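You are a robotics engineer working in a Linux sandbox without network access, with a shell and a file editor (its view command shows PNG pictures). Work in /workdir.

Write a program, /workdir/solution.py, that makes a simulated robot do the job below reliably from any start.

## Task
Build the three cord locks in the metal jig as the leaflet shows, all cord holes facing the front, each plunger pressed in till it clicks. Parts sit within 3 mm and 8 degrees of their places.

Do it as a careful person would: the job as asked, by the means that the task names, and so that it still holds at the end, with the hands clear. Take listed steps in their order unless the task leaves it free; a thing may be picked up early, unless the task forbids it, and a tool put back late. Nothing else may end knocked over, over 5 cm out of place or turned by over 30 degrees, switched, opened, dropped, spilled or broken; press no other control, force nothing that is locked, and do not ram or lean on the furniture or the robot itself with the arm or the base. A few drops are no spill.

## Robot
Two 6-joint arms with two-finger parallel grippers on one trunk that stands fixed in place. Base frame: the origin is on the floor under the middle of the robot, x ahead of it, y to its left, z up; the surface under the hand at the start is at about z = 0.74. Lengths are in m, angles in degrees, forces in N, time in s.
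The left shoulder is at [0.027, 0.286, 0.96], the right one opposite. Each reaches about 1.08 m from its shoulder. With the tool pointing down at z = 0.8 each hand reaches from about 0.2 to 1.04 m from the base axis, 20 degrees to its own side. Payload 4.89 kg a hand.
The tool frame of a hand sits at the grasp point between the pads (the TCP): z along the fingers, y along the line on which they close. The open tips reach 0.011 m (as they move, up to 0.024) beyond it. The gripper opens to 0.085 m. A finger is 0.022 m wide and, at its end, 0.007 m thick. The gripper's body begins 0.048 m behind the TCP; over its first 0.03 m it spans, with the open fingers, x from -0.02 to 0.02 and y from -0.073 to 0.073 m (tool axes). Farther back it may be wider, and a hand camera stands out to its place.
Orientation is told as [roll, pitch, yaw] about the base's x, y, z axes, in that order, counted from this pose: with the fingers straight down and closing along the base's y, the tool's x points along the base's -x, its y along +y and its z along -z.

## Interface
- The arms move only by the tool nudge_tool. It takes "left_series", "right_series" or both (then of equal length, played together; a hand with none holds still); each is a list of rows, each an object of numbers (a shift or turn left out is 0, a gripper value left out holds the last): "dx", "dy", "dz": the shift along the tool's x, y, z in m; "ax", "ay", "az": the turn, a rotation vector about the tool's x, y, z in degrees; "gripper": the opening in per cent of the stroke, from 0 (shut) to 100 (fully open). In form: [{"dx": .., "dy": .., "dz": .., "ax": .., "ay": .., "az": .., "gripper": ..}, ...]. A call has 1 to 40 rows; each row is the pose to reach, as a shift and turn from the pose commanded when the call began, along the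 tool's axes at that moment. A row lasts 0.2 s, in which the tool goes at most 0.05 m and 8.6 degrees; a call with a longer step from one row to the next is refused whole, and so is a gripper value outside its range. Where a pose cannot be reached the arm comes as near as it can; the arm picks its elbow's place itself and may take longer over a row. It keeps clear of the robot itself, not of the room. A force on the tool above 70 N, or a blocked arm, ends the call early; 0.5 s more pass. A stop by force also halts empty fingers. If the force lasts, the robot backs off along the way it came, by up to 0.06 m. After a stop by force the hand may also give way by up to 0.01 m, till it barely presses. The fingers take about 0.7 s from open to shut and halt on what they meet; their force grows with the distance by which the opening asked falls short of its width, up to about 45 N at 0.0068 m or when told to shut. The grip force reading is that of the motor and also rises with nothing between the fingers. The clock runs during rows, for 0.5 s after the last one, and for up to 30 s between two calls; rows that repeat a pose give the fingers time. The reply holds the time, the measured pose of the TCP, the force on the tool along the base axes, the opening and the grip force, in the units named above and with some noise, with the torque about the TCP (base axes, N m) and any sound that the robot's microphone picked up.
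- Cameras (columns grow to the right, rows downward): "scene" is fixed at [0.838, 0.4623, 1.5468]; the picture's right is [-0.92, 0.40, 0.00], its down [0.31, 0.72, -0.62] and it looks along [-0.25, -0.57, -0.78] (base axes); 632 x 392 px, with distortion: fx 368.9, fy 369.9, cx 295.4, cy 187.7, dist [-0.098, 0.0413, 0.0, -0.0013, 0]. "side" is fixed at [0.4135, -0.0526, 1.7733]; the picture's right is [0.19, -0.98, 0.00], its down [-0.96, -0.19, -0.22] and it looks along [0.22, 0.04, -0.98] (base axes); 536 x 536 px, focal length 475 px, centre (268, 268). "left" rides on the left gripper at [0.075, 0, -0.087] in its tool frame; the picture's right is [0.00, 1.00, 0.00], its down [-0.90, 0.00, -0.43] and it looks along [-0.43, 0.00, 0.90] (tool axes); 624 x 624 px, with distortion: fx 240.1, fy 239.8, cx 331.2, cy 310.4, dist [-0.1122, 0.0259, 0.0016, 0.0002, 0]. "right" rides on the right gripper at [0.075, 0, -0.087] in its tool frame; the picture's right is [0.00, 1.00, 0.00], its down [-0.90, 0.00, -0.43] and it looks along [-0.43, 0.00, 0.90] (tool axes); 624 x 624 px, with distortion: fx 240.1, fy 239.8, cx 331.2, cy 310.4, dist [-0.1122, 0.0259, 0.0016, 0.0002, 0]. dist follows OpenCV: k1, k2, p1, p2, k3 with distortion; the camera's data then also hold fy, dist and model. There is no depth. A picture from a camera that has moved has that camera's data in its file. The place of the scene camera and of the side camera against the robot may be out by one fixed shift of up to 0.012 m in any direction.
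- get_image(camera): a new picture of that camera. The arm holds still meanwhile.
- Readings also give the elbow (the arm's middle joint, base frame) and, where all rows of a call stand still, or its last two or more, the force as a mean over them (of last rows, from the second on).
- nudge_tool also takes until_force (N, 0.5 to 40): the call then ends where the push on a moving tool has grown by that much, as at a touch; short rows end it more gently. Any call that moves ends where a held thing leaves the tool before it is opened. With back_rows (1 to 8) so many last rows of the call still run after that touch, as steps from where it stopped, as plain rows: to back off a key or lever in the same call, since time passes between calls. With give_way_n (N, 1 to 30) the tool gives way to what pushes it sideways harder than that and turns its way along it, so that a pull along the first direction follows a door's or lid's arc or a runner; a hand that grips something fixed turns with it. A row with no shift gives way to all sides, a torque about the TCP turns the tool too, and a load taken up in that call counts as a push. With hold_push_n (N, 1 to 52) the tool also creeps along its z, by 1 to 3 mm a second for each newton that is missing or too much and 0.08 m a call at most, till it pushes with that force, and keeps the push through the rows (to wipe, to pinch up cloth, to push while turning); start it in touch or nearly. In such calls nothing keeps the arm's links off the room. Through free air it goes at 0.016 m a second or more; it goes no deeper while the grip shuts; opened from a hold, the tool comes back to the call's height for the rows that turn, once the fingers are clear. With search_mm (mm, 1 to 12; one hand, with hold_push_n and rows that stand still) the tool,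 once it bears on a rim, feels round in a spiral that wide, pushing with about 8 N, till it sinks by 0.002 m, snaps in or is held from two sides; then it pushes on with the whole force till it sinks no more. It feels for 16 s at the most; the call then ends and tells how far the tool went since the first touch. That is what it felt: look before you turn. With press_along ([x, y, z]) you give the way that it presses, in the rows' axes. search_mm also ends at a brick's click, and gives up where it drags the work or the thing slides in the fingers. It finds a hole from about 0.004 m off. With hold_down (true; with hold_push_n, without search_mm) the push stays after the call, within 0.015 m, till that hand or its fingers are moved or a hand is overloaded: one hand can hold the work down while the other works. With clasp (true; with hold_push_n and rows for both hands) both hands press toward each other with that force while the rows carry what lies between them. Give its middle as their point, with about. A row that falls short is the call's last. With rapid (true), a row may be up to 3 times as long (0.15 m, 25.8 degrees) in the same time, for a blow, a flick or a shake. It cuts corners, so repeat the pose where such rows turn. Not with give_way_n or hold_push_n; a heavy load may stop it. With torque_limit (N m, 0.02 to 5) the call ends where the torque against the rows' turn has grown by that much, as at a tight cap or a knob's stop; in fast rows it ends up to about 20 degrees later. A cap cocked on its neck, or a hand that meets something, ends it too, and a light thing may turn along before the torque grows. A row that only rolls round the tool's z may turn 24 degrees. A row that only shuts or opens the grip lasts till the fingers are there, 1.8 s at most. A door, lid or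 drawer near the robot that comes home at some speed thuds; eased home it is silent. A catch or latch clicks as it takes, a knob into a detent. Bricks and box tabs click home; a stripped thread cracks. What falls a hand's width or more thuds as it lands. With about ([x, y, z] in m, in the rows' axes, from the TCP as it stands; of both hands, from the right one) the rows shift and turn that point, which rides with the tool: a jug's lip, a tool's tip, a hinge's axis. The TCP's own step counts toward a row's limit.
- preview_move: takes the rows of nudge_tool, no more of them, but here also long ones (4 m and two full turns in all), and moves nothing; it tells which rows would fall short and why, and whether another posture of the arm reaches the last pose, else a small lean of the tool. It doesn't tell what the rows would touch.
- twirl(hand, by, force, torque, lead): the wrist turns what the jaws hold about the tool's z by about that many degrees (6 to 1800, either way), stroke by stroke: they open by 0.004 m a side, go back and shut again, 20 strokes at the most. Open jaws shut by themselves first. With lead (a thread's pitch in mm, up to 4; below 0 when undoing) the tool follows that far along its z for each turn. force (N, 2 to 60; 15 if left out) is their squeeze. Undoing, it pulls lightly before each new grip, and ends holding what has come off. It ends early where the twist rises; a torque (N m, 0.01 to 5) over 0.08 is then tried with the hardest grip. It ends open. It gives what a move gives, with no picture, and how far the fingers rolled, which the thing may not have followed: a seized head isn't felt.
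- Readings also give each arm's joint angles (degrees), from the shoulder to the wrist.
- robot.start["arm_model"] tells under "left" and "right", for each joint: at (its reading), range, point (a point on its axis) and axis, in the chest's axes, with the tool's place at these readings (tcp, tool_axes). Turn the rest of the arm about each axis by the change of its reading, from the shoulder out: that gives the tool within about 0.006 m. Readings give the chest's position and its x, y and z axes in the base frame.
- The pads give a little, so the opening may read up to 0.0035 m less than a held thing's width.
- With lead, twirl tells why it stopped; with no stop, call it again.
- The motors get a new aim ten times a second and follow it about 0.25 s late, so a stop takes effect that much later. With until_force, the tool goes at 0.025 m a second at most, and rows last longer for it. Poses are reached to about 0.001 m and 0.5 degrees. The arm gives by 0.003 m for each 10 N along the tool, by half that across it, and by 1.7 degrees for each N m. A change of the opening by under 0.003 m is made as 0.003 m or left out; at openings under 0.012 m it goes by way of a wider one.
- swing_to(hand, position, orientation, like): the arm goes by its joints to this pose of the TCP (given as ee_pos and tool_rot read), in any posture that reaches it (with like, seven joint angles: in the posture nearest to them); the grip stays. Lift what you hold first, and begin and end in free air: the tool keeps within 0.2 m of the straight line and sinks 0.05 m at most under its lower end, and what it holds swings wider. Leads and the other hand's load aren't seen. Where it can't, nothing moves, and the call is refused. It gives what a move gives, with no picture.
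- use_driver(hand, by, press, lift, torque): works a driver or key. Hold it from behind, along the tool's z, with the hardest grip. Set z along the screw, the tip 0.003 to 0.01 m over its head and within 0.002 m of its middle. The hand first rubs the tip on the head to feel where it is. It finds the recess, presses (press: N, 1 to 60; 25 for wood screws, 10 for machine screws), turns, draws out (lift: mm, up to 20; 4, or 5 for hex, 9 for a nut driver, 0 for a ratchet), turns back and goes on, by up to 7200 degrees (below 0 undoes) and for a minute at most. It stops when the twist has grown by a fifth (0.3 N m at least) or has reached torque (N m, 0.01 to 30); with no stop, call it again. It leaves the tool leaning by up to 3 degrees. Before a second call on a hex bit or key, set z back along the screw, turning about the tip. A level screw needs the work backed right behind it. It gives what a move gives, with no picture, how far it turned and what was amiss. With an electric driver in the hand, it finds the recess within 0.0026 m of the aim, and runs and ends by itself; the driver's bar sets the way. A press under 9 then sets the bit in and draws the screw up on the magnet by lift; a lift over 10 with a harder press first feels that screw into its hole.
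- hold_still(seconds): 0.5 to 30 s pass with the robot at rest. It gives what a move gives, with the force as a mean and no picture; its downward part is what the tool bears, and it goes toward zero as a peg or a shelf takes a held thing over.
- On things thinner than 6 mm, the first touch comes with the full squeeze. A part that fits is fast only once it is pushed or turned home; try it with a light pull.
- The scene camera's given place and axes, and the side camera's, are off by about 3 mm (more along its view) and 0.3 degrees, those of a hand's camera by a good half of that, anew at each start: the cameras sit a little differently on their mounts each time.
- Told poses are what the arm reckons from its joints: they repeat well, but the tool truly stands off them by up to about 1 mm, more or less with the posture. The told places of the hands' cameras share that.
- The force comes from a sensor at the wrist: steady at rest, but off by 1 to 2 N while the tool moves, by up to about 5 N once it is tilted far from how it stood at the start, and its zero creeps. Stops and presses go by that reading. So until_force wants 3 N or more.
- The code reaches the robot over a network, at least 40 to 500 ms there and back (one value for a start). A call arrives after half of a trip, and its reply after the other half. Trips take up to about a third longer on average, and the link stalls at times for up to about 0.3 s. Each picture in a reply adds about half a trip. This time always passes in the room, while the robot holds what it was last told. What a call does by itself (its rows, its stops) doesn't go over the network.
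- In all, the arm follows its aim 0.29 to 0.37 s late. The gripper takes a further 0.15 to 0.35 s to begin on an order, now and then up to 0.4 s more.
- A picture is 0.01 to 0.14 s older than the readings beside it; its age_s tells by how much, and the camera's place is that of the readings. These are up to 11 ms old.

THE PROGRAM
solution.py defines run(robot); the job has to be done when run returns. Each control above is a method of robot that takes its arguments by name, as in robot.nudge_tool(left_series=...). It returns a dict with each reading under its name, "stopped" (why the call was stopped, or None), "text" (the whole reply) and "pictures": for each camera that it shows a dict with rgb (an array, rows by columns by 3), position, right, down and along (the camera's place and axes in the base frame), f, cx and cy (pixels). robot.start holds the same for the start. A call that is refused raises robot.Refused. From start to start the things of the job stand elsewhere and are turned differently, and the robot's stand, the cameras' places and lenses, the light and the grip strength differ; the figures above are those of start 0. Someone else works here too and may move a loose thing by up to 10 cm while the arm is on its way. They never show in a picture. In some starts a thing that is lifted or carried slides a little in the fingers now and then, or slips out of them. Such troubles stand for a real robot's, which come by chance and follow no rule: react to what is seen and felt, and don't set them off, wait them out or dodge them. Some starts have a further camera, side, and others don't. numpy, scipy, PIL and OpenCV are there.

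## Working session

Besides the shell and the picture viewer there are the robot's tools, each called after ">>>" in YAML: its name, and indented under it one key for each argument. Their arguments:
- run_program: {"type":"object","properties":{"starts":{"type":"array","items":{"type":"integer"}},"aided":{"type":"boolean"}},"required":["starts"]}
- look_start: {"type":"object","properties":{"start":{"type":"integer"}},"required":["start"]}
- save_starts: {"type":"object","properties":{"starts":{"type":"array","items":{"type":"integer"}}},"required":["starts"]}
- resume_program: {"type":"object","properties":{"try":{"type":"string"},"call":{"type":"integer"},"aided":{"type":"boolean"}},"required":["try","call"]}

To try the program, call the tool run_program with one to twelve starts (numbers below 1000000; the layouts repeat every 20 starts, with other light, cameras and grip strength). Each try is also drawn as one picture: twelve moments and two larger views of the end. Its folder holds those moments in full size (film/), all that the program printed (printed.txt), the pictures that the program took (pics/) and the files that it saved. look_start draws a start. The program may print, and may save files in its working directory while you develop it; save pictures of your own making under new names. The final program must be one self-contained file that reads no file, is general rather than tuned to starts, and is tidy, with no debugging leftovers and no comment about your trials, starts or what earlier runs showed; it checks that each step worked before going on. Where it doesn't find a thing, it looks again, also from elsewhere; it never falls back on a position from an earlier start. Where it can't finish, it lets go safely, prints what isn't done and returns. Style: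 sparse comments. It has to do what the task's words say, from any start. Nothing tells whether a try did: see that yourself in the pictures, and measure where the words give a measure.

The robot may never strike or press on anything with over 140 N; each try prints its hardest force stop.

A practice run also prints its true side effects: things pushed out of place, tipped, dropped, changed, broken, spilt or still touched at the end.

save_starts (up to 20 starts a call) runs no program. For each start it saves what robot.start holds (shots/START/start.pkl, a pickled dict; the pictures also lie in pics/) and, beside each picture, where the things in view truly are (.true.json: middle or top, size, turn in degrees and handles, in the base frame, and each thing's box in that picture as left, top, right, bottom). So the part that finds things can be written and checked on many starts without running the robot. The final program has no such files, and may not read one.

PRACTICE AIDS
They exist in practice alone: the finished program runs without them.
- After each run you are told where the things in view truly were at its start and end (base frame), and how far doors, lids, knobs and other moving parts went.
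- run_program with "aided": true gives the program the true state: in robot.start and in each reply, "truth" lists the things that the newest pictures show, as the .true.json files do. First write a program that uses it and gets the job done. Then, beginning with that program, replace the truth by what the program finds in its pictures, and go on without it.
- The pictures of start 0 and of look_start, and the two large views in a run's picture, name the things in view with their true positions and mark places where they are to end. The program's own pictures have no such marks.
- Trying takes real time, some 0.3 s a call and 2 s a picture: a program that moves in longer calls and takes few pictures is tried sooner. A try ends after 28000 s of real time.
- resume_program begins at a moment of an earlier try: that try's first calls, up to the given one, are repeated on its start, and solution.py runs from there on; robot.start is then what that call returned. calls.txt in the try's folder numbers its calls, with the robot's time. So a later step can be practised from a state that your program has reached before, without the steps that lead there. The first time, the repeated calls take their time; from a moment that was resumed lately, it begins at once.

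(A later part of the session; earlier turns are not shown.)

```bash
cd /workdir && cat src/80_job.py dev/hook.py
```

```text
# ---------------------------------------------------------------- the job

BARREL_LENGTH = 33 * MM
MIDDLE_LEVEL = {"barrel": 16.5 * MM, "spring": 11 * MM, "plunger": 33 * MM}
MOUTH_LEVEL = {"barrel": POCKET_DEPTH, "spring": BARREL_LENGTH, "plunger": BARREL_LENGTH}
WAY_IN = {"barrel": POCKET_DEPTH, "spring": 7 * MM, "plunger": 15 * MM}
STEPS = [(kind, colour) for kind in ("barrel", "spring", "plunger") for colour in POCKETS]


class Job(Hands):
    def __init__(self, robot):
        super().__init__(robot)
        self.done, self.pressed, self.unsure = [], {}, False
        self.seats = {colour: np.array([0, y, -POCKET_DEPTH]) for colour, y in POCKETS.items()}

    def seat(self, colour):
        """The middle of that barrel's foot in its pocket."""
        return self.arm.jig.place(self.seats[colour])

    def built(self, kind, colour):
        return Part(kind, colour, self.seat(colour) + MIDDLE_LEVEL[kind] * UP)

    def loose(self):
        seats = [self.seat(colour) for _, colour in self.done]
        return [part for part in self.scene.parts if all(np.linalg.norm((part.centre - seat)[:2]) > 0.012 for seat in seats)]

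    def note_built(self):
        self.scene.parts = self.loose() + [self.built(*step) for step in self.done]

    def take_arm_for(self, spot, stay=False):
        if not (stay and self.arm.reaches(Pose(spot + 0.08 * UP, 0))):
            self.use(min(self.arms, key=lambda arm: max(np.linalg.norm(arm.base - spot), 0.78) - 0.001 * (arm is self.arm)))

    def find(self, kind, colour):
        """A loose part of that sort as seen from close by, with the pictures."""
        colour = None if kind == "spring" else colour
        for rough in sorted((part for part in self.loose() if part.colour == colour), key=lambda part: part.kind != kind):
            self.take_arm_for(rough.centre)
            part, views = self.examine(rough)
            if part and part.kind == kind:
                return part, views
        raise Trouble(f"no loose {colour or 'steel'} {kind} was found")

    def stand_up(self, part, views):
        """Gives the part a quarter turn, or first carries it to where there is room for that."""
        if self.choose(part, turning_grasps(part), 4 * MM):
            self.put_down(*self.pick(part, views, turning_grasps, 2 * MM))
        else:
            self.pick(part, views, top_grasps)
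            self.put_down(0, lambda part: self.choose(part, turning_grasps(part), 10 * MM))

    def upright_at(self, foot):
        """The pose that stands the held part on that point with its cord hole to the front."""
        held = self.arm.held
        return Pose(foot, self.arm.jig.yaw - askew(held)).bringing(held.foot, foot)

    def line_up(self, foot):
        """Hovers there till a picture shows the part sitting in the fingers as reckoned."""
        arm = self.arm
        arm.rise(0.015)
        self.travel(self.upright_at(foot))
        for _ in range(4):
            seen = in_hand(arm.look(), arm.pose, arm.held)
            if seen is None:
                break
            arm.held = seen
            goal = self.upright_at(foot)
            steady = arm.pose.steps_to(goal, 1.5 * MM, 4.0) == 1
            arm.settle(goal)
            if steady:
                return True
        return False

    def fetch(self, kind, colour, foot):
        """Ends with the part upright in a hand, its foot at that point of the jig and its cord hole to the front."""
        for _ in range(8):
            part, views = self.find(kind, colour)
            if part.tilt > 40:
                self.stand_up(part, views)
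                continue
            self.pick(part, views, top_grasps)
            arm, other = sorted(self.arms, key=lambda arm: arm is not self.arm)
            if not arm.reaches(Pose(arm.jig.place(foot) + 0.04 * UP, 0)):
                self.put_down(0, lambda part: np.linalg.norm(other.base - part.centre) < np.linalg.norm(arm.base - part.centre))
            elif abs(askew(arm.held)) > 45 or not self.line_up(arm.jig.place(foot)):
                self.put_down(0)
            else:
                return
        raise Trouble(f"the {part.name} could not be taken the right way round")

    def insert(self, mouth, depth):
        """Lowers the held part into an opening till it touches, and feels about if it lands on the rim."""
        arm = self.arm
        arm.feel_down(self.upright_at(mouth - (depth + 3 * MM) * UP), 5.0, 1.5 * MM)
        if mouth[2] - arm.pose.give(arm.held).foot[2] < depth / 2:
            arm.play([arm.pose] * 2, hold_push_n=8, search_mm=5)
            if mouth[2] - arm.pose.give(arm.held).foot[2] < depth / 2:
                raise Trouble(f"the {arm.held.name} did not go in")

    def press_again(self, colour):
        """Presses on the plunger's head with shut fingers."""
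        arm = self.arm
        head = Pose(self.seat(colour) + (MIDDLE_LEVEL["plunger"] + 15 * MM) * UP, arm.pose.yaw)
        arm.grip(0.0)
        arm.follow(head.raised(0.01))
        for force in (25.0, 40.0):
            if not arm.clicked:
                arm.feel_down(head.raised(-0.025), force, 1 * MM)
        arm.rise(0.025)

    def install(self, kind, colour):
        mouth = self.seats[colour] + MOUTH_LEVEL[kind] * UP
        self.fetch(kind, colour, mouth + 8 * MM * UP)
        arm = self.arm
        arm.clicked = False
        self.insert(arm.jig.place(mouth), WAY_IN[kind])
        if kind == "plunger":
            arm.feel_down(arm.pose.raised(-0.02), 20.0, 1 * MM)
            self.pressed[colour] = arm.clicked
        self.release()
        if kind == "plunger" and not arm.clicked:
            self.press_again(colour)
            self.pressed[colour] = arm.clicked

    def in_place(self, kind, colour, tolerance):
        """Whether close pictures show the part where it belongs; a barrel's cord hole within the tolerance."""
        self.take_arm_for(self.seat(colour), stay=True)
        jig, spot = self.arm.jig, self.seat(colour) + 0.02 * UP
        views = self.vantage(spot) + self.vantage(spot, above=True)
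        if len(views) < 2:
            raise Trouble(f"there is no clear view of the {colour} pocket")
        barrel = self.built("barrel", colour)
        goal = self.built(kind, colour) if kind == "plunger" else barrel
        level = goal.centre[2] + 9 * MM if kind == "plunger" else jig.origin[2] + 2 * MM
        seen, agreement = fit_outline(views, goal, np.r_[2 * MM, 2 * MM, 3 * MM, 0.002, 0.002, 0.002], level)
        if agreement < 0.4 or abs(seen.centre - goal.centre).max() > 3 * MM:
            return False
        if kind == "plunger":
            return hollow(views[1:], barrel) < 0.15
        if kind == "spring":
            if coil_in_bore(views[1], seen) < 0.19:
                again = self.vantage(spot, -np.copysign(60, self.arm.pose.yaw), above=True)
                if not again or coil_in_bore(again[0], seen) < 0.19:
                    return False
        else:
            seen, clarity = find_hole(views[:1], seen, 1 * MM)
            if hollow(views, seen) < 0.25 or clarity < 1.5 or abs(wrap(bearing(seen.hole) - jig.yaw, 180)) > tolerance:
                return False
        pocket = np.array([0, POCKETS[colour]])
        self.seats[colour][:2] = pocket + np.clip(jig.local(seen.centre)[:2] - pocket, -1 * MM, 1 * MM)
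        return True

    def take_out(self, colour):
        """Moves a plunger that fell into its barrel to the table, where its cord hole can be seen."""
        plunger = self.built("plunger", colour)
        pose = Pose(plunger.centre + (plunger.half - GRIP_DEPTH["plunger"]) * UP, 0)
        self.travel(pose.raised(0.03), STROKE)
        self.grasp(plunger, pose, 2 * plunger.radius + PLAY)
        self.arm.rise(0.025)
        self.put_down(0)

    def let_go(self):
        """Frees the working hand; what it holds goes onto the table."""
        arm = self.arm
        if arm.held:
            arm.rise(0.02)
            self.put_down(arm.pose.lean)
        else:
            arm.grip(arm.width + 10 * MM)
            arm.rise(0.03)

    def work_on(self, kind, colour):
        """Tries a step till it is seen to be done; after a mishap it looks the table over from other places."""
        for attempt, shift in enumerate((0.0, 0.0, 0.04, -0.04, 0.0, 0.07, -0.07)):
            tolerance = min(3.0 + attempt, 6.0)
            try:
                if attempt:
                    self.let_go()
                if attempt or self.scene is None:
                    self.survey(shift)
                    self.note_built()
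                if (attempt or kind == "spring" and self.unsure) and self.in_place(kind, colour, tolerance):
                    if kind != "plunger" or colour in self.pressed:
                        return self.pressed.get(colour, True)
                    self.take_out(colour)
                self.install(kind, colour)
                if self.in_place(kind, colour, tolerance):
                    return self.pressed.get(colour, True)
                print(f"The {colour} lock's {kind} does not sit right; looking again.")
            except Trouble as trouble:
                self.unsure |= kind == "spring"
                print(f"At the {colour} lock's {kind}, {trouble}; looking again.")
        return False

    def build(self):
        self.set_up()
        for kind, colour in STEPS:
            earlier = STEPS[:STEPS.index((kind, colour))]
            if all(step in self.done for step in earlier if step[1] == colour) and self.work_on(kind, colour):
                self.done.append((kind, colour))
                self.note_built()

    def withdraw(self):
        for _ in range(3):
            try:
                self.let_go()
                return self.park(self.arm)
            except Trouble as trouble:
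                print(f"While withdrawing, {trouble}.")


def run(robot):
    job = Job(robot)
    try:
        job.build()
    except Trouble as trouble:
        print(f"Stopping: {trouble}.")
    finally:
        job.withdraw()
        left = [f"{kind} of the {colour} lock" for kind, colour in STEPS if (kind, colour) not in job.done]
        print("Not done: " + ", ".join(left) + "." if left else "All three cord locks are built.")
# ======== practice only
import pickle, inspect as _inspect
_N = [0]; _T = [None]
def _where():
    return [f.function for f in _inspect.stack()[2:9] if f.function not in ("<listcomp>", "look", "picture")]
def _picture(self):
    o = self.robot.get_image(camera=self.side)
    p = o["pictures"][self.side]; _T[0] = o.get("truth"); _N[0] += 1
    w = _where()
    d = dict(p); d["rgb"] = cv2.imencode(".png", p["rgb"])[1]
    h = self.held
    d.update(tip=self.pose.tip, axes=self.axes, yaw=self.pose.yaw, lean=self.pose.lean, width=self.width, side=self.side, truth=_T[0], where=w, mount=self.mount, white=self.white,
             jig=self.jig and (self.jig.origin, self.jig.yaw), held=h and (h.kind, h.colour, h.centre, h.axis, h.hole), step=_STEP[0], rough=_ROUGH[0])
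    pickle.dump(d, open("p%03d.pkl" % _N[0], "wb"))
    return p
Arm.picture = _picture
_STEP = [None]; _ROUGH = [None]
def _wrap(cls, name, before):
    f = getattr(cls, name)
    def g(self, *a, **k):
        before(self, *a, **k); return f(self, *a, **k)
    g.__name__ = name; setattr(cls, name, g)
_wrap(Job, "install", lambda s, *a: _STEP.__setitem__(0, a))
_wrap(Hands, "examine", lambda s, r, *a: _ROUGH.__setitem__(0, (r.kind, r.colour, r.centre, r.axis)))
_LOG = open("log.txt", "w")
_play = Arm.play
def _play2(self, poses, opening=None, **o):
    w = _where(); held = self.held and self.held.name
    r = self.robot.nudge_tool
    try:
        return _play(self, poses, opening, **o)
    finally:
        g = poses[-1]; R = _LAST[0]
        _LOG.write("%6.1f p%d %s %s rows%d held=%s tip %s yaw %.1f lean %.1f err %s w %.1f F %s %s %s %s\n" % (R["t"], _N[0], self.side[0], "<".join(x for x in w[:4] if x not in ("g", "_play2")), len(poses), held, np.round(self.pose.tip * 1e3, 1), self.pose.yaw, self.pose.lean,
            np.round((self.pose.tip - g.tip) * 1e3, 1), self.width * 1e3, np.round(R[self.side + "_force"], 1), o or "", (R["stopped"] or "")[:150], R.get("heard") or "")); _LOG.flush()
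Arm.play = _play2
_LAST = [None]
_read = Arm.read
def _read2(self, reply):
    _LAST[0] = reply; _read(self, reply)
Arm.read = _read2
_in_hand = in_hand
def in_hand(view, pose, held):
    r = _in_hand(view, pose, held)
    _LOG.write("INHAND %s %s\n" % (held.name, None if r is None else (np.round((r.centre - held.centre) * 1e3, 1), round(askew(held), 1), round(askew(r), 1))))
    return r
_identify = identify
def identify(views, rough, floors):
    r = _identify(views, rough, floors)
    _LOG.write("IDENT p%d %s -> %s\n" % (_N[0], rough.name, r and (r.name, np.round(r.centre * 1e3, 1), round(r.tilt), r.hole is not None and round(bearing(r.hole)))))
    return r
```

```bash
cd /workdir && cat src/30_jig.py src/40_parts.py
```

```text
# ---------------------------------------------------------------- the jig

JIG_BACK, JIG_FRONT, JIG_SIDE = 24.15 * MM, -36.15 * MM, 105.15 * MM
LABEL_BACK, LABEL_FRONT, LABEL_SIDE = -18.75 * MM, -31.15 * MM, 16.75 * MM
POCKET_RADIUS = 11.5 * MM


class Jig:
    """Origin on the top face at the middle pocket, x away from the labels."""

    def __init__(self, origin, yaw):
        self.origin, self.yaw = np.array(origin, float), yaw
        self.axes = turn(np.radians(yaw) * UP)

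    def place(self, points):
        return self.origin + np.asarray(points) @ self.axes.T

    def local(self, points):
        return (points - self.origin) @ self.axes

    def box(self, front, back, side, depth, y=0.0, margin=0.0):
        return self.place([(u, v, w) for u in (front - margin, back + margin)
                           for v in y + np.linspace(-1, 1, 5) * (side + margin) for w in (0, -depth)])

    def pocket(self, colour):
        return self.place([0, POCKETS[colour], -POCKET_DEPTH])


def on_jig(local, margin=0.0):
    x, y = local[..., 0], local[..., 1]
    return (x > JIG_FRONT - margin) & (x < JIG_BACK + margin) & (abs(y) < JIG_SIDE + margin)


def on_label(local, colour, margin=0.0):
    x, y = local[..., 0], local[..., 1]
    return (x > LABEL_FRONT - margin) & (x < LABEL_BACK + margin) & (abs(y - POCKETS[colour]) < LABEL_SIDE + margin)


def jig_outline():
    """Points on the edges of the top face, each with the way in which the picture darkens."""
    points, outward = [], []

    def line(a, b, normal, count):
        points.extend(np.linspace(a, b, count))
        outward.extend([normal] * count)

    line((JIG_BACK, -0.095), (JIG_BACK, 0.095), (1, 0), 40)
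    line((JIG_FRONT, -0.095), (JIG_FRONT, 0.095), (-1, 0), 40)
    for side in (1, -1):
        line((-0.028, side * JIG_SIDE), (0.016, side * JIG_SIDE), (0, side), 12)
    for y in POCKETS.values():
        line((LABEL_BACK, y - 0.015), (LABEL_BACK, y + 0.015), (-1, 0), 8)
        line((LABEL_FRONT, y - 0.015), (LABEL_FRONT, y + 0.015), (1, 0), 8)
        for side in (1, -1):
            line((-0.029, y + side * LABEL_SIDE), (-0.021, y + side * LABEL_SIDE), (0, -side), 4)
    return np.pad(points, ((0, 0), (0, 1))), np.pad(outward, ((0, 0), (0, 1))).astype(float)


def spot_jig(view):
    """Match score and rough place of the jig in one picture."""
    step = 2 * MM
    grid = plane([0.68, 0.0, TABLE + JIG_HEIGHT], 0.46, step)
    uv, seen = view.locate(grid)
    image = np.where(seen[..., None], sample(view.rgb, uv), np.float32(GREY))
    best = 0.0, None
    for yaw in range(-24, 25, 3):
        local = Jig([0, 0, 0], yaw).local(plane([0, 0, 0], 0.124, step))
        pattern = np.full(local.shape, GREY, np.float32)
        pattern[on_jig(local)] = 215
        for colour, paint in (("red", (185, 70, 80)), ("black", (80, 80, 85)), ("teal", (70, 135, 145))):
            pattern[on_label(local, colour)] = paint
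        mask = on_jig(local, 8 * MM).astype(np.float32)
        score = cv2.matchTemplate(image, blur(pattern, 0.7), cv2.TM_CCOEFF_NORMED, mask=mask)
        score = np.where(abs(score) < 0.999, score, 0)
        at = np.unravel_index(score.argmax(), score.shape)
        if score[at] > best[0]:
            best = score[at], Jig(grid[at[0] + len(local) // 2, at[1] + len(local) // 2], yaw)
    return best


def calibrate(views, jig):
    """The jig's place as this arm reckons it, the camera's mount error and the share of edges that agree."""
    points, outward = jig_outline()
    first = np.r_[jig.origin, np.radians(jig.yaw), np.zeros(6)]
    spread = np.r_[0.05, 0.05, 1 * MM, 0.2, [2 * MM] * 3, [0.004] * 3]
    images = [blur(view.grey, 0.6) for view in views]

    def apply(x):
        for view in views:
            view.remount(x[4:])
        return Jig(x[:3], np.degrees(x[3]))

    def misses(x):
        world = apply(x).place(points)
        return np.concatenate([((view.project(world[use]) - found[use]) * normal[use]).sum(1)
                               for view, (found, normal, use) in zip(views, marks)])

    x = first
    for reach in (9, 6, 4, 3, 2, 2):
        jig = apply(x)
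        world, marks, expected = jig.place(points), [], 0
        for view, image in zip(views, images):
            found, normal, clear = find_edges(image, view, world, outward @ jig.axes.T, reach, 8)
            seen = view.framed(world)
            marks.append((found, normal, clear & seen))
            expected += seen.sum()
        x = solve(misses, x, first, spread, reach / 6)
    return apply(x), x[4:], (abs(misses(x)) < 0.6).sum() / max(expected, 200)


def table_colour(views, jig):
    spots = plane(jig.place([-0.09, 0, -JIG_HEIGHT]), 0.14, 8 * MM)
    spots = spots[~on_jig(jig.local(spots), 15 * MM)]
    looks = [(view, *view.locate(spots)) for view in views]
    return np.median(np.concatenate([sample(view.raw, uv)[seen] for view, uv, seen in looks]), 0)
# ---------------------------------------------------------------- the parts

# Cylinders as (radius, from, to) along the axis, counted from the part's middle.
SHAPES = {"barrel": np.array([(10.5, -16.5, 16.5)]) * MM,
          "plunger": np.array([(7.0, -15.0, 6.0), (9.7, 6.0, 14.5)]) * MM,
          "spring": np.array([(6.0, -7.0, 7.0)]) * MM}
HOLE_LEVEL = {"barrel": 9 * MM, "plunger": -4.7 * MM}
HOLE_RADIUS, BORE_RADIUS, WALL = 3.25 * MM, 7.5 * MM, 3 * MM
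PLUNGER_SLOPE = 8.0


class Part:
    """The axis points to the barrel's mouth or the plunger's head; hole is the cord hole's direction."""

    def __init__(self, kind, colour, centre, axis=UP, hole=None):
        self.kind, self.colour, self.hole = kind, colour, hole
        self.centre, self.axis = np.array(centre, float), unit(np.array(axis, float))
        self.shape = SHAPES[kind]
        self.radius, self.half = self.shape[:, 0].max(), -self.shape[0, 1]
        self.name, self.layer = (kind, "lines") if kind == "spring" else (f"{colour} {kind}", colour)

    @property
    def tilt(self):
        return np.degrees(np.arccos(np.clip(self.axis[2], -1, 1)))

    @property
    def foot(self):
        return self.centre - self.half * self.axis

    def moved(self, rotation, shift):
        hole = None if self.hole is None else rotation @ self.hole
        return Part(self.kind, self.colour, rotation @ self.centre + shift, rotation @ self.axis, hole)

    def spokes(self, angles, zero=None):
        """Unit vectors round the axis, counted from the direction nearest to zero."""
        zero = np.eye(3)[abs(self.axis).argmin()] if zero is None else zero
        side = unit(np.cross(self.axis, zero))
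        angles = np.radians(angles)[..., None]
        return np.cos(angles) * np.cross(side, self.axis) + np.sin(angles) * side

    def rims(self, count=20):
        spokes = self.spokes(np.arange(count) * 360 / count)
        return [np.concatenate([self.centre + r * spokes + h * self.axis for h in ends]) for r, *ends in self.shape]

    def outline(self, view):
        """Points of the part on its outline in that view, and their outward directions."""
        eye, points, outward, owner = view.origin - self.centre, [], [], []
        for index, (radius, low, high) in enumerate(self.shape):
            graze = np.degrees(np.arccos(min(1.0, radius / np.linalg.norm(np.cross(eye, self.axis)))))
            levels = np.arange(low + 1.5 * MM, high - 1 * MM, 1.5 * MM)
            for spoke in self.spokes(np.array([graze, -graze]), eye):
                points += list(radius * spoke + levels[:, None] * self.axis)
                outward += [spoke] * len(levels)
            angles = np.arange(-175.0, 180, 10)
            for level, way in ((low, -self.axis), (high, self.axis)):
                facing = (eye - level * self.axis) @ way > 0
                for spoke in self.spokes(angles[(abs(angles) > graze) == facing], eye):
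                    tangent = np.cross(self.axis, spoke)
                    normal = unit(np.cross(tangent, eye))
                    points.append(radius * spoke + level * self.axis)
                    outward.append(normal * np.sign(normal @ (spoke + way)))
            owner += [index] * (len(points) - len(owner))
        points, outward = self.centre + np.array(points), np.array(outward)
        hulls = [cv2.convexHull(view.project(rim).astype(np.float32)) for rim in self.rims()]
        bare = [all(k == index or cv2.pointPolygonTest(hull, tuple(uv), True) < -1 for k, hull in enumerate(hulls))
                for index, uv in zip(owner, view.project(points))]
        return points[bare], outward[bare]


def attitudes(kind, colour, spot, floors):
    """The ways in which such a part can rest at a spot on any of these floors."""
    part = Part(kind, colour, spot)
    for floor in floors:
        for axis in [UP, -UP] if kind == "plunger" else [UP]:
            yield Part(kind, colour, [*spot[:2], floor + part.half], axis)
        slope = np.radians(PLUNGER_SLOPE) if kind == "plunger" else 0.0
        for yaw in range(0, 360 if kind == "plunger" else 180, 20):
            axis = np.cos(slope) * heading(yaw) + np.sin(slope) * UP
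            yield Part(kind, colour, [*spot[:2], floor + part.shape[0, 0] + part.half * np.sin(slope)], axis)


def match_shape(views, guesses, slack):
    """Slides each guess over the level plane; gives the one whose outline best holds the patch of its stuff."""
    step, size, layer = 1 * MM, 50, guesses[0].layer
    middle = np.mean([guess.centre for guess in guesses], 0)
    grid = plane(middle, size * step + slack, step)
    patches = []
    for view in views:
        uv, seen = view.locate(grid)
        ray = unit(view.origin - middle)
        if ray[2] > 0.45 and view.framed(plane(middle, 8 * MM, 8 * MM)).all():
            patches.append((view, np.float32((2 * view.share(layer, uv) - 1) * seen * ray[2])))
    best = 0.0, None
    for guess in guesses if patches else []:
        gain = 0.0
        for view, patch in patches:
            shadow = np.zeros((2 * size + 1,) * 2, np.uint8)
            for rim in guess.rims():
                ray = rim - view.origin
                flat = view.origin + ray * (middle[2] - view.origin[2]) / ray[:, 2:]
                corners = np.int32(np.round(16 * ((flat - middle)[:, 1::-1] / step + size)))
                cv2.fillConvexPoly(shadow, cv2.convexHull(corners), 1, shift=4)
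            gain = gain + cv2.matchTemplate(patch, np.float32(shadow), cv2.TM_CCORR)
        at = np.unravel_index(gain.argmax(), gain.shape)
        if gain[at] > best[0]:
            best = gain[at], guess.moved(np.eye(3), np.r_[np.array(at) * step - slack, 0])
    return best[1]


def tint(view, colour):
    """The picture as one channel in which that colour is bright."""
    blend = {"red": (1, -1, 0), "teal": (-1, -0.3, 1.3), "black": (-0.3, -0.59, -0.11)}[colour]
    return blur(view.rgb @ np.float32(blend), 0.6)


def fit_outline(views, part, spread, level=0.0):
    """Refines a barrel's or plunger's pose on its edges above a level; spread is the doubt in shift and turn."""
    def posed(x):
        rotation = turn(x[3:])
        return rotation, part.centre + x[:3] - rotation @ part.centre

    def misses(x):
        rotation, shift = posed(x)
        return np.concatenate([((view.project(points @ rotation.T + shift) - found) * normal).sum(1)
                               for view, points, found, normal in marks])

    images = [tint(view, part.colour) for view in views]
    x = np.zeros(6)
    for reach in (6, 4, 3, 2):
        rotation, shift = posed(x)
        marks, expected = [], 0
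        for view, image in zip(views, images):
            points, outward = part.moved(rotation, shift).outline(view)
            found, normal, clear = find_edges(image, view, points, outward, reach, 6)
            seen = view.framed(points) & (points[:, 2] > level)
            use = clear & seen
            marks.append((view, ((points - shift) @ rotation)[use], found[use], normal[use]))
            expected += seen.sum()
        x = solve(misses, x, 0.0, spread, reach / 4)
    return part.moved(*posed(x)), (abs(misses(x)) < 1.2).sum() / max(expected, 20)


def distinct(views, part):
    """How much more of the part's stuff there is within its outline than round it; the median over the views."""
    scores = []
    for view in views:
        if view.framed(plane(part.centre, 8 * MM, 8 * MM)).all():
            points, outward = part.outline(view)
            inside, outside = (view.share(part.layer, view.project(points + gap * MM * outward)) for gap in (-2.5, 4))
            scores.append(inside.mean() - outside.mean())
    return np.median(scores) if scores else 0.0
```

```bash
cd /workdir && cat src/45_measure.py src/50_scene.py
```

```text
ASKEW_LIMIT = 36.0
COIL_RADIUS = 5.3 * MM


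def hole_match(view, part, directions, back):
    """Least-squares sums for a cord hole along each direction: dark in the front wall, or bright in the back wall."""
    radius = BORE_RADIUS if back else part.shape[0, 0]
    eye = view.origin - part.centre
    spokes = part.spokes(np.linspace(-66, 66, 45) + 180 * back, eye)[:, None]
    levels = np.arange(-5.5, 5.6, 0.5)[:, None] * MM
    wall = radius * spokes + (HOLE_LEVEL[part.kind] + levels) * part.axis
    ray = unit(wall - eye)
    facing = abs((ray * spokes).sum(-1, keepdims=True))
    to_top = (part.shape[-1, 2 if back else 1] - wall @ part.axis) / (ray @ part.axis)
    aside = np.linalg.norm(np.cross(wall + ray * to_top[..., None], part.axis), axis=-1)
    bare = aside < BORE_RADIUS - 0.7 * MM if back else (aside > part.radius + 0.5 * MM) | (part.kind == "barrel")
    use = bare & view.framed(part.centre + wall) & (facing[..., 0] > 0.15)
    if use.sum() < 50:
        return np.zeros((2, len(directions)))

    def inside(points):
        off = np.hypot(points @ np.cross(part.axis, directions).T, (points @ part.axis - HOLE_LEVEL[part.kind])[:, None])
        return ramp(off, HOLE_RADIUS + 0.5 * MM, HOLE_RADIUS - 0.5 * MM)

    deep = inside(wall[use]) * ((0.1 if back else 0.6) + inside((wall + ray * WALL / facing)[use]))
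    column, row = np.nonzero(use)
    shading = np.c_[np.eye(len(spokes))[column], row, row ** 2]
    pattern = (deep - shading @ np.linalg.lstsq(shading, deep, rcond=None)[0]) * (1 if back else -1)
    weight = facing[use][:, 0] / np.linalg.norm(eye) * 0.1
    shade = np.log(sample(view.rgb, view.project(part.centre + wall[use])).mean(-1) + 8)
    shade -= shading @ np.linalg.lstsq(shading, shade, rcond=None)[0]
    return np.array([(weight * shade) @ pattern, weight @ pattern ** 2])


def find_hole(views, part, slack=0.0):
    """The part with its cord hole's direction and shifted along its axis to match it, and how clear the hole is."""
    angles, best = np.arange(0.0, 180, 2), (-np.inf, None)
    for shift in np.arange(-slack, slack + 0.1 * MM, 0.5 * MM):
        trial = part.moved(np.eye(3), shift * part.axis)
        match, norm = sum(hole_match(view, trial, trial.spokes(angles), back)
                          for view in views for back in range(1 + (part.kind == "barrel")))
        score = match / np.sqrt(norm + 10)
        at = score.argmax()
        if score[at] > best[0]:
            before, peak, after = score.take([at - 1, at, at + 1], mode="wrap")
            trial.hole = trial.spokes(angles[at] + (before - after) / min(before - 2 * peak + after, -1e-9))
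            best = peak, trial
    return best[::-1]


def hollow(views, part):
    """How much darker than its rim the barrel's front end is; half-way if no view shows that end."""
    end, spokes = part.centre + part.half * part.axis, part.spokes(np.arange(0, 360, 15))
    depths, weights = [], []
    for view in views:
        facing = unit(view.origin - end) @ part.axis
        if facing > 0.25 and view.framed(end):
            inner, rim = (np.median(sample(view.rgb, view.project(end + np.multiply.outer(radii, spokes) * MM)).mean(-1))
                          for radii in ([2, 4, 5.5], [8.6, 9.2]))
            depths.append(1 - inner / rim)
            weights.append(facing ** 2)
    return np.average(depths, weights=weights) if depths else 0.22


def recognise_plastic(views, rough, floors):
    guesses = [guess for kind in HOLE_LEVEL for guess in attitudes(kind, rough.colour, rough.centre, floors)]
    part = match_shape(views, guesses, 14 * MM)
    if part is None or distinct(views, part) < 0.5:
        return None
    part, _ = fit_outline(views, part, np.r_[4 * MM, 4 * MM, 0.2 * MM, 0.002, 0.002, 0.2], max(floors))
    if part.kind == "barrel":
        flipped = Part(part.kind, part.colour, part.centre, -part.axis)
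        part = max(part, flipped, key=lambda end: hollow(views, end))
    if part.tilt < 40:
        part.hole = find_hole(views, part, 1 * MM)[0].hole
    return part


def grip_line(view, pose):
    """Where along the tool's y the picture shows the middle between the fingers."""
    step = 0.1 * MM
    across, down = np.arange(-260, 261)[:, None] * step, np.arange(-26, 0, 0.5)[:, None, None] * MM
    shade = sample(blur(view.grey, 0.6), view.project(pose.tip + (across * [0, 1, 0] + down * UP + [PAD, 0, 0]) @ pose.axes.T))
    edges = np.sqrt(abs(ndimage.gaussian_filter(shade, 2, order=(0, 1))))
    edges -= edges.mean(1, keepdims=True)
    mirror = cv2.matchTemplate(edges, np.ascontiguousarray(edges[:, -51:49:-1]), cv2.TM_CCORR)[0]
    return (mirror.argmax() - 50) * step / 2


def in_hand(view, pose, held):
    """The held part as a picture shows it, or None if its cord hole cannot be made out."""
    held = held.moved(np.eye(3), [0, grip_line(view, pose) - held.centre[1], 0])
    if held.kind == "spring":
        return held
    seen, clarity = find_hole([view], pose.give(held), 4 * MM)
    seen = pose.take(seen)
    if clarity < 0.65 or abs(askew(seen)) > ASKEW_LIMIT:
        return None
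    if abs(askew(seen) - askew(held)) < 6:
        seen.hole = unit(2 * seen.hole + held.hole * np.sign(held.hole @ seen.hole))
    return seen


def askew(held):
    """How far a held part's cord hole points to the left of the hand's own heading."""
    return 0.0 if held.hole is None else wrap(bearing(tool_axes([0, 0, 0]) @ held.hole), 180)


def coil_in_bore(view, barrel):
    """How much of a bright coil a picture from above shows down in the barrel."""
    radii = np.arange(3.0, 7.3, 0.25) * MM
    coil = barrel.centre + 1 * MM * UP + radii[:, None, None] * barrel.spokes(np.arange(0, 360, 4))
    shade = np.log(ndimage.uniform_filter1d(sample(view.rgb, view.project(coil)).mean(-1), 9, mode="wrap") + 15)
    ridge = shade - np.maximum(np.minimum.accumulate(shade), np.minimum.accumulate(shade[::-1])[::-1])
    return np.sort(ridge[abs(radii - COIL_RADIUS) < 1.2 * MM].max(0))[45:].mean()


def spring_from_above(view, floor):
    """The spring near that spot of its floor: a ring round a calm middle if it stands, a striped patch if it lies."""
    step = 0.4 * MM
    grid = plane(floor + 9 * MM * UP, 0.03, step)
    uv, seen = view.locate(grid)
    shade = np.log(sample(view.grey, uv) + 10)
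    slopes = np.stack([ndimage.gaussian_filter(shade, 1.0, order) for order in ((1, 0), (0, 1))], -1)
    slopes -= ndimage.gaussian_filter(slopes, (4, 4, 0))
    busy = np.float32(np.sqrt(np.linalg.norm(slopes, axis=-1)) * seen)
    offsets = plane(np.zeros(3), 13 * MM, step) / MM
    radius, sectors = np.linalg.norm(offsets, axis=-1), bearing(offsets.T).T // 60 % 6

    def mean(mask):
        return cv2.filter2D(busy, -1, np.float32(mask / mask.sum()))

    def top(score, middle, reach):
        cell = np.where(np.linalg.norm((grid - middle)[..., :2], axis=-1) < reach, score, -1).argmax()
        return grid.reshape(-1, 3)[cell], score.flat[cell]

    ring = abs(radius - COIL_RADIUS / MM) < 1.4
    weakest = np.min([mean(ring & (sectors == k)) for k in range(6)], 0)
    spot, score = top((weakest + mean(radius < 7.2)) / 2 - mean((radius > 9.5) & (radius < 12.5)), floor, 0.017)
    if score < 0.06:
        return None
    core, whole = (slopes[np.linalg.norm(grid - spot, axis=-1) < reach * MM] for reach in (3.0, 6.5))
    if (core ** 2).mean() < 0.7 * (whole ** 2).mean():
        spot, _ = top(mean(ring) - mean(radius < 3.5) / 2 - mean(abs(radius - 8) < 1) / 2, spot, 3 * MM)
        return Part("spring", None, spot - 2 * MM * UP)
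    axis = np.r_[np.linalg.eigh(whole.T @ whole)[1][:, 1], 0]
    along, across = abs(offsets @ axis), abs(offsets @ np.cross(UP, axis))
    body = (along < 7.5) & (across < 6)
    spot, _ = top(mean(body) - mean((along < 10) & (across < 8.5) & ~body), spot, 4 * MM)
    return Part("spring", None, spot - 3 * MM * UP, axis)


def recognise_spring(views, rough, floors):
    steepest = max(views, key=lambda view: unit(view.origin - rough.centre)[2])
    springs = filter(None, (spring_from_above(steepest, np.r_[rough.centre[:2], floor]) for floor in floors))
    return max(springs, key=lambda spring: distinct(views, spring), default=None)


def identify(views, rough, floors):
    """The part of that colour, or the spring, that the views show near a rough one, the last view too; or None."""
    part = views and (recognise_spring if rough.kind == "spring" else recognise_plastic)(views, rough, floors)
    last = part and match_shape(views[-1:], [part], 6 * MM)
    if last and np.linalg.norm(last.centre - part.centre) < 3.5 * MM and distinct(views, part) > 0.3:
        return part
    return None
# ---------------------------------------------------------------- the scene

BLOCK_HEIGHT, CLUTTER_HEIGHT = 12 * MM, 32 * MM
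LEAFLET_LEAN = np.radians(25)
CELL = 2.5 * MM


def disc(radius):
    return cv2.getStructuringElement(cv2.MORPH_ELLIPSE, (2 * round(radius / CELL) + 1,) * 2)


def grow(mask, radius):
    return cv2.dilate(np.uint8(mask), disc(radius)) > 0


def shrink(mask, radius):
    return ~grow(~mask, radius)


def peaks(score, least, most):
    """Cells of the highest few tops, at least 2 cm apart."""
    score, found = score.copy(), []
    while score.max() > least and len(found) < most:
        at = np.unravel_index(score.argmax(), score.shape)
        found.append(at)
        cv2.circle(score, (int(at[1]), int(at[0])), round(0.02 / CELL), 0, -1)
    return found


class Scene:
    """What stands on the table: heights to keep clear of, and the loose parts."""

    def __init__(self, views, jig, earlier=None):
        self.jig = jig
        self.table = jig.origin[2] - JIG_HEIGHT
        self.grid = plane(jig.place([0, 0, -JIG_HEIGHT]), 0.52, CELL)[60:-40]
        local = jig.local(self.grid)
        table, mat, wood, lines, count = vote(views, ("table", "mat", "wood", "lines"), self.grid)
        block = vote(views, ["wood"], self.grid + BLOCK_HEIGHT * UP)[0] > 0.55
        self.block = grow(shrink(ndimage.binary_fill_holes(shrink(grow(block, 0.01), 0.01)), 0.012), 0.012)
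        known = grow(self.block | (mat > 0.5), 0.012) | on_jig(local, 0.012)
        self.leaflet = self.behind_lines((lines > 0.45) & ~known & (local[..., 0] > 0.08))
        self.floor = self.table + np.maximum(self.block * BLOCK_HEIGHT, on_jig(local) * JIG_HEIGHT)
        self.open = (count >= 2) & ~grow(self.leaflet, 8 * MM) & (abs(local[..., :2]) < [0.34, 0.47]).all(-1)
        self.parts = self.find_plastic(views)
        self.parts += self.find_springs(views, known, earlier)
        clutter = (table + mat + wood < 0.3) & ~self.block & ~on_jig(local, 0.01)
        for part in self.parts:
            clutter &= np.linalg.norm((self.grid - part.centre)[..., :2], axis=-1) > 0.024
        self.gaps = [(height, self.gap_to(mask)) for height, mask in (
            (BLOCK_HEIGHT, self.block), (JIG_HEIGHT, on_jig(local)), (CLUTTER_HEIGHT, shrink(clutter, CELL)))]
        self.leaflet_gap = self.gap_to(self.leaflet)

    @staticmethod
    def behind_lines(lines):
        """All that lies behind a long straight foot line across the table."""
        mask = np.zeros(lines.shape, np.uint8)
        for slope in np.arange(-14, 15):
            stick = cv2.line(np.zeros((29, 45), np.uint8), (0, 14 - slope), (44, 14 + slope), 1)
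            mask |= cv2.morphologyEx(np.uint8(lines), cv2.MORPH_OPEN, stick, borderValue=0)
        for row in range(1, len(mask)):
            mask[row] |= ndimage.maximum_filter1d(mask[row - 1], 1 if row % 5 else 3)
        return mask > 0

    @staticmethod
    def gap_to(mask):
        return np.minimum(cv2.distanceTransform(np.uint8(~mask), cv2.DIST_L2, 5), 1000) * CELL

    def at(self, image, points):
        return sample(np.float32(image), ((points - self.grid[0, 0]) / CELL)[..., 1::-1])

    def floors(self, spot):
        """The levels on which a part near this spot may rest."""
        near = self.at(self.floor - self.table, plane(spot, 0.015, 0.005))
        levels = [0.0] * int(near.min() < 1 * MM)
        if near.max() > 14 * MM:
            levels += [JIG_HEIGHT - POCKET_DEPTH, JIG_HEIGHT]
        elif near.max() > 1 * MM:
            levels += [BLOCK_HEIGHT - 4 * MM, BLOCK_HEIGHT]
        return self.table + np.array(levels)

    def find_plastic(self, views):
        votes = np.max([vote(views, POCKETS, self.grid + h * UP)[:3] for h in (0.01, 0.02, 0.03)], 0)
        parts = []
        for colour, share in zip(POCKETS, votes):
            score = (blur(share, 1.5) - 0.8 * blur(share, 10)) * self.open
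            for cell in peaks(score, 0.22, 5):
                spot = self.grid[cell]
                guesses = [g for kind in HOLE_LEVEL for g in attitudes(kind, colour, spot, self.floors(spot))]
                part = match_shape(views, guesses, 14 * MM)
                if part and distinct(views, part) > 0.5 and not self.near(part.centre, 0.018, parts):
                    parts.append(part)
        return parts

    def find_springs(self, views, busy, earlier):
        """Patches of wire on the bare table; then, on the jig and the blocks, such as were not there at first."""
        wire, calm, count = vote(views, ("wire", "calm"), self.grid + 7 * MM * UP)
        share = blur(wire * count / (calm * count + 0.7), 1.2)
        score = share - 0.8 * cv2.dilate(share, disc(0.024) - np.pad(disc(0.017), 3))
        spots = self.grid + (self.floor - self.table + 7 * MM)[..., None] * UP
        grain = blur(vote(views, ["lines"], spots)[0], 1.2)
        self.first_grain = earlier.at(earlier.first_grain, self.grid) if earlier else grain
        springs = []
        for cell in peaks(score * self.open, 0.25, 6) + peaks((grain - self.first_grain) * self.open * busy, 0.3, 12):
            if not self.near(spots[cell], 0.017, self.parts + springs):
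                springs.append(Part("spring", None, spots[cell]))
        return springs

    def near(self, spot, reach, parts=None):
        return [part for part in (self.parts if parts is None else parts)
                if np.linalg.norm((part.centre - spot)[:2]) < reach]

    def room(self, points, radii=0.0, ignore=None):
        """The gap between each ball and the nearest thing on the table."""
        height = points[..., 2] - self.table
        upright = points - np.maximum(height, 0)[..., None] * np.tan(LEAFLET_LEAN) * self.jig.axes[:, 0]
        gap = self.at(self.leaflet_gap, upright) * np.cos(LEAFLET_LEAN)
        for top, gaps in self.gaps:
            gap = np.minimum(gap, np.hypot(self.at(gaps, points), np.maximum(height - top, 0)))
        for part in self.parts:
            if part is not ignore:
                along = (points - part.centre) @ part.axis
                across = np.linalg.norm(np.cross(points - part.centre, part.axis), axis=-1)
                gap = np.minimum(gap, np.hypot(np.maximum(abs(along) - part.half, 0), np.maximum(across - part.radius, 0)))
        return gap - radii
```

```bash
cd /workdir && cat runs/012_start97/printed.txt; grep -n -i "spring\|IDENT" runs/012_start97/log.txt | cut -c1-230 | sed -n 1,200p | tail -60
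```

```text
At the teal lock's spring, no loose steel spring was found; looking again.
At the teal lock's spring, the right arm fell short; looking again.
At the teal lock's spring, the right arm fell short; looking again.
At the teal lock's spring, the right arm fell short; looking again.
At the teal lock's spring, the right arm fell short; looking again.
At the teal lock's spring, the right arm fell short; looking again.
At the teal lock's spring, the right arm fell short; looking again.
Not done: spring of the teal lock, plunger of the teal lock.
31:IDENT p27 red barrel -> ('red barrel', array([664.1, 108.2, 756.6]), 0, -173)
33:IDENT p28 red barrel -> ('red barrel', array([664.2, 108.2, 756.8]), 0, -173)
52:IDENT p34 black barrel -> ('black barrel', array([8.352e+02, 6.000e-01, 7.561e+02]), 0, 61)
54:IDENT p35 black barrel -> ('black barrel', array([8.353e+02, 6.000e-01, 7.561e+02]), 0, 61)
73:IDENT p41 teal barrel -> ('teal barrel', array([640.5, 310. , 756.5]), 0, 153)
75:IDENT p42 teal barrel -> ('teal barrel', array([640.5, 310. , 756.6]), 0, 153)
93:IDENT p48 spring -> None
97:IDENT p50 spring -> ('spring', array([807.7,  61.7, 747.2]), 0, False)
99:IDENT p51 spring -> ('spring', array([807.7,  61.7, 747.2]), 0, False)
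104: 295.6 p51 l follow<rise<line_up<fetch rows2 held=spring tip [808.   61.2 761.8] yaw -0.1 lean -0.3 err [ 0.1 -0.3 -0.4] w 11.9 F [ 0.4 -0.4 -0.2]   
105: 299.0 p51 l follow<travel<line_up<fetch rows12 held=spring tip [745.7 130.8 793. ] yaw 0.4 lean 0.3 err [-0.4  0.4 -0.2] w 11.9 F [ 0.3 -0.6  0. ]   
106:INHAND spring (array([0. , 0.1, 0. ]), 0.0, 0.0)
107: 300.8 p52 l follow<settle<line_up<fetch rows2 held=spring tip [746.4 130.1 793. ] yaw -0.2 lean -0.2 err [ 0.3 -0.3 -0.2] w 11.9 F [ 0.2 -0.6  0.2]   
108: 302.2 p52 l follow<settle<line_up<fetch rows2 held=spring tip [746.5 130.  793. ] yaw 0.4 lean -0.1 err [ 0.3 -0.4 -0.2] w 11.9 F [ 0.  -0.3 -0.3]   
109: 303.5 p52 l follow<settle<line_up<fetch rows2 held=spring tip [745.  130.1 794.1] yaw -0.2 lean 0.3 err [-1.1 -0.2  0.9] w 11.9 F [ 0.5 -0.6 -0.6]   
110: 307.2 p52 l feel_down<insert<install rows14 held=spring tip [746.3 131.2 778.1] yaw 0.4 lean -0.2 err [0.2 0.8 2.9] w 11.9 F [-0.2 -0.8  0.5] {'until_force': 5.0} stopped in row 14 (left hand): the force on the tool changed b
118:IDENT p56 spring -> ('spring', array([801.4, -72.3, 748. ]), 0, False)
120:IDENT p57 spring -> ('spring', array([801.4, -72.3, 748. ]), 0, False)
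125: 345.5 p57 r follow<rise<line_up<fetch rows2 held=spring tip [801.4 -72.4 763.2] yaw -0.2 lean -0.3 err [-0.6 -0.1  0.1] w 11.9 F [ 0.8 -0.1 -0.1]   
126: 349.1 p57 r follow<travel<line_up<fetch rows13 held=spring tip [745.9  69.6 794. ] yaw 0.3 lean 0.3 err [-0.7  0.5 -0.1] w 11.9 F [ 0.1 -0.2 -0.1]   
127:INHAND spring (array([0. , 0.2, 0. ]), 0.0, 0.0)
128: 350.9 p58 r follow<settle<line_up<fetch rows2 held=spring tip [746.2  68.4 794.1] yaw -0.2 lean -0.1 err [-0.5 -0.4 -0. ] w 11.9 F [ 0.3 -0.5 -0.4]   
129: 352.2 p58 r follow<settle<line_up<fetch rows2 held=spring tip [747.4  69.  793.7] yaw -0.2 lean 0.1 err [ 0.8  0.3 -0.4] w 11.9 F [0.1 0.2 0.1]   
130: 353.6 p58 r follow<settle<line_up<fetch rows2 held=spring tip [746.8  68.5 794.1] yaw -0.2 lean -0.1 err [ 0.1 -0.2 -0. ] w 11.9 F [0.5 0.2 0. ]   
131: 357.4 p58 r feel_down<insert<install rows14 held=spring tip [746.8  68.4 779. ] yaw -0.3 lean -0.1 err [ 0.1 -0.3  2.9] w 11.9 F [0.  0.3 1.3] {'until_force': 5.0} stopped in row 14 (right hand): the force on the tool changed
157:IDENT p77 spring -> ('spring', array([749.7, -85.3, 747. ]), 90, False)
180:IDENT p94 spring -> ('spring', array([749.3, -85.2, 747. ]), 90, False)
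203:IDENT p111 spring -> ('spring', array([749.7, -85.2, 747. ]), 90, False)
226:IDENT p128 spring -> ('spring', array([748.9, -85.3, 747. ]), 90, False)
249:IDENT p145 spring -> ('spring', array([749.7, -85.2, 747. ]), 90, False)
272:IDENT p162 spring -> ('spring', array([749.7, -85.2, 747. ]), 90, False)
277:IDENT p165 red plunger -> ('red plunger', array([ 791.9, -197.3,  762.9]), 0, 0)
279:IDENT p166 red plunger -> ('red plunger', array([ 791.9, -197.3,  762.9]), 0, 0)
300:IDENT p173 black plunger -> ('black plunger', array([ 672. , -201. ,  762.6]), 0, 179)
302:IDENT p174 black plunger -> ('black plunger', array([ 672. , -201.1,  762.6]), 0, 179)
```

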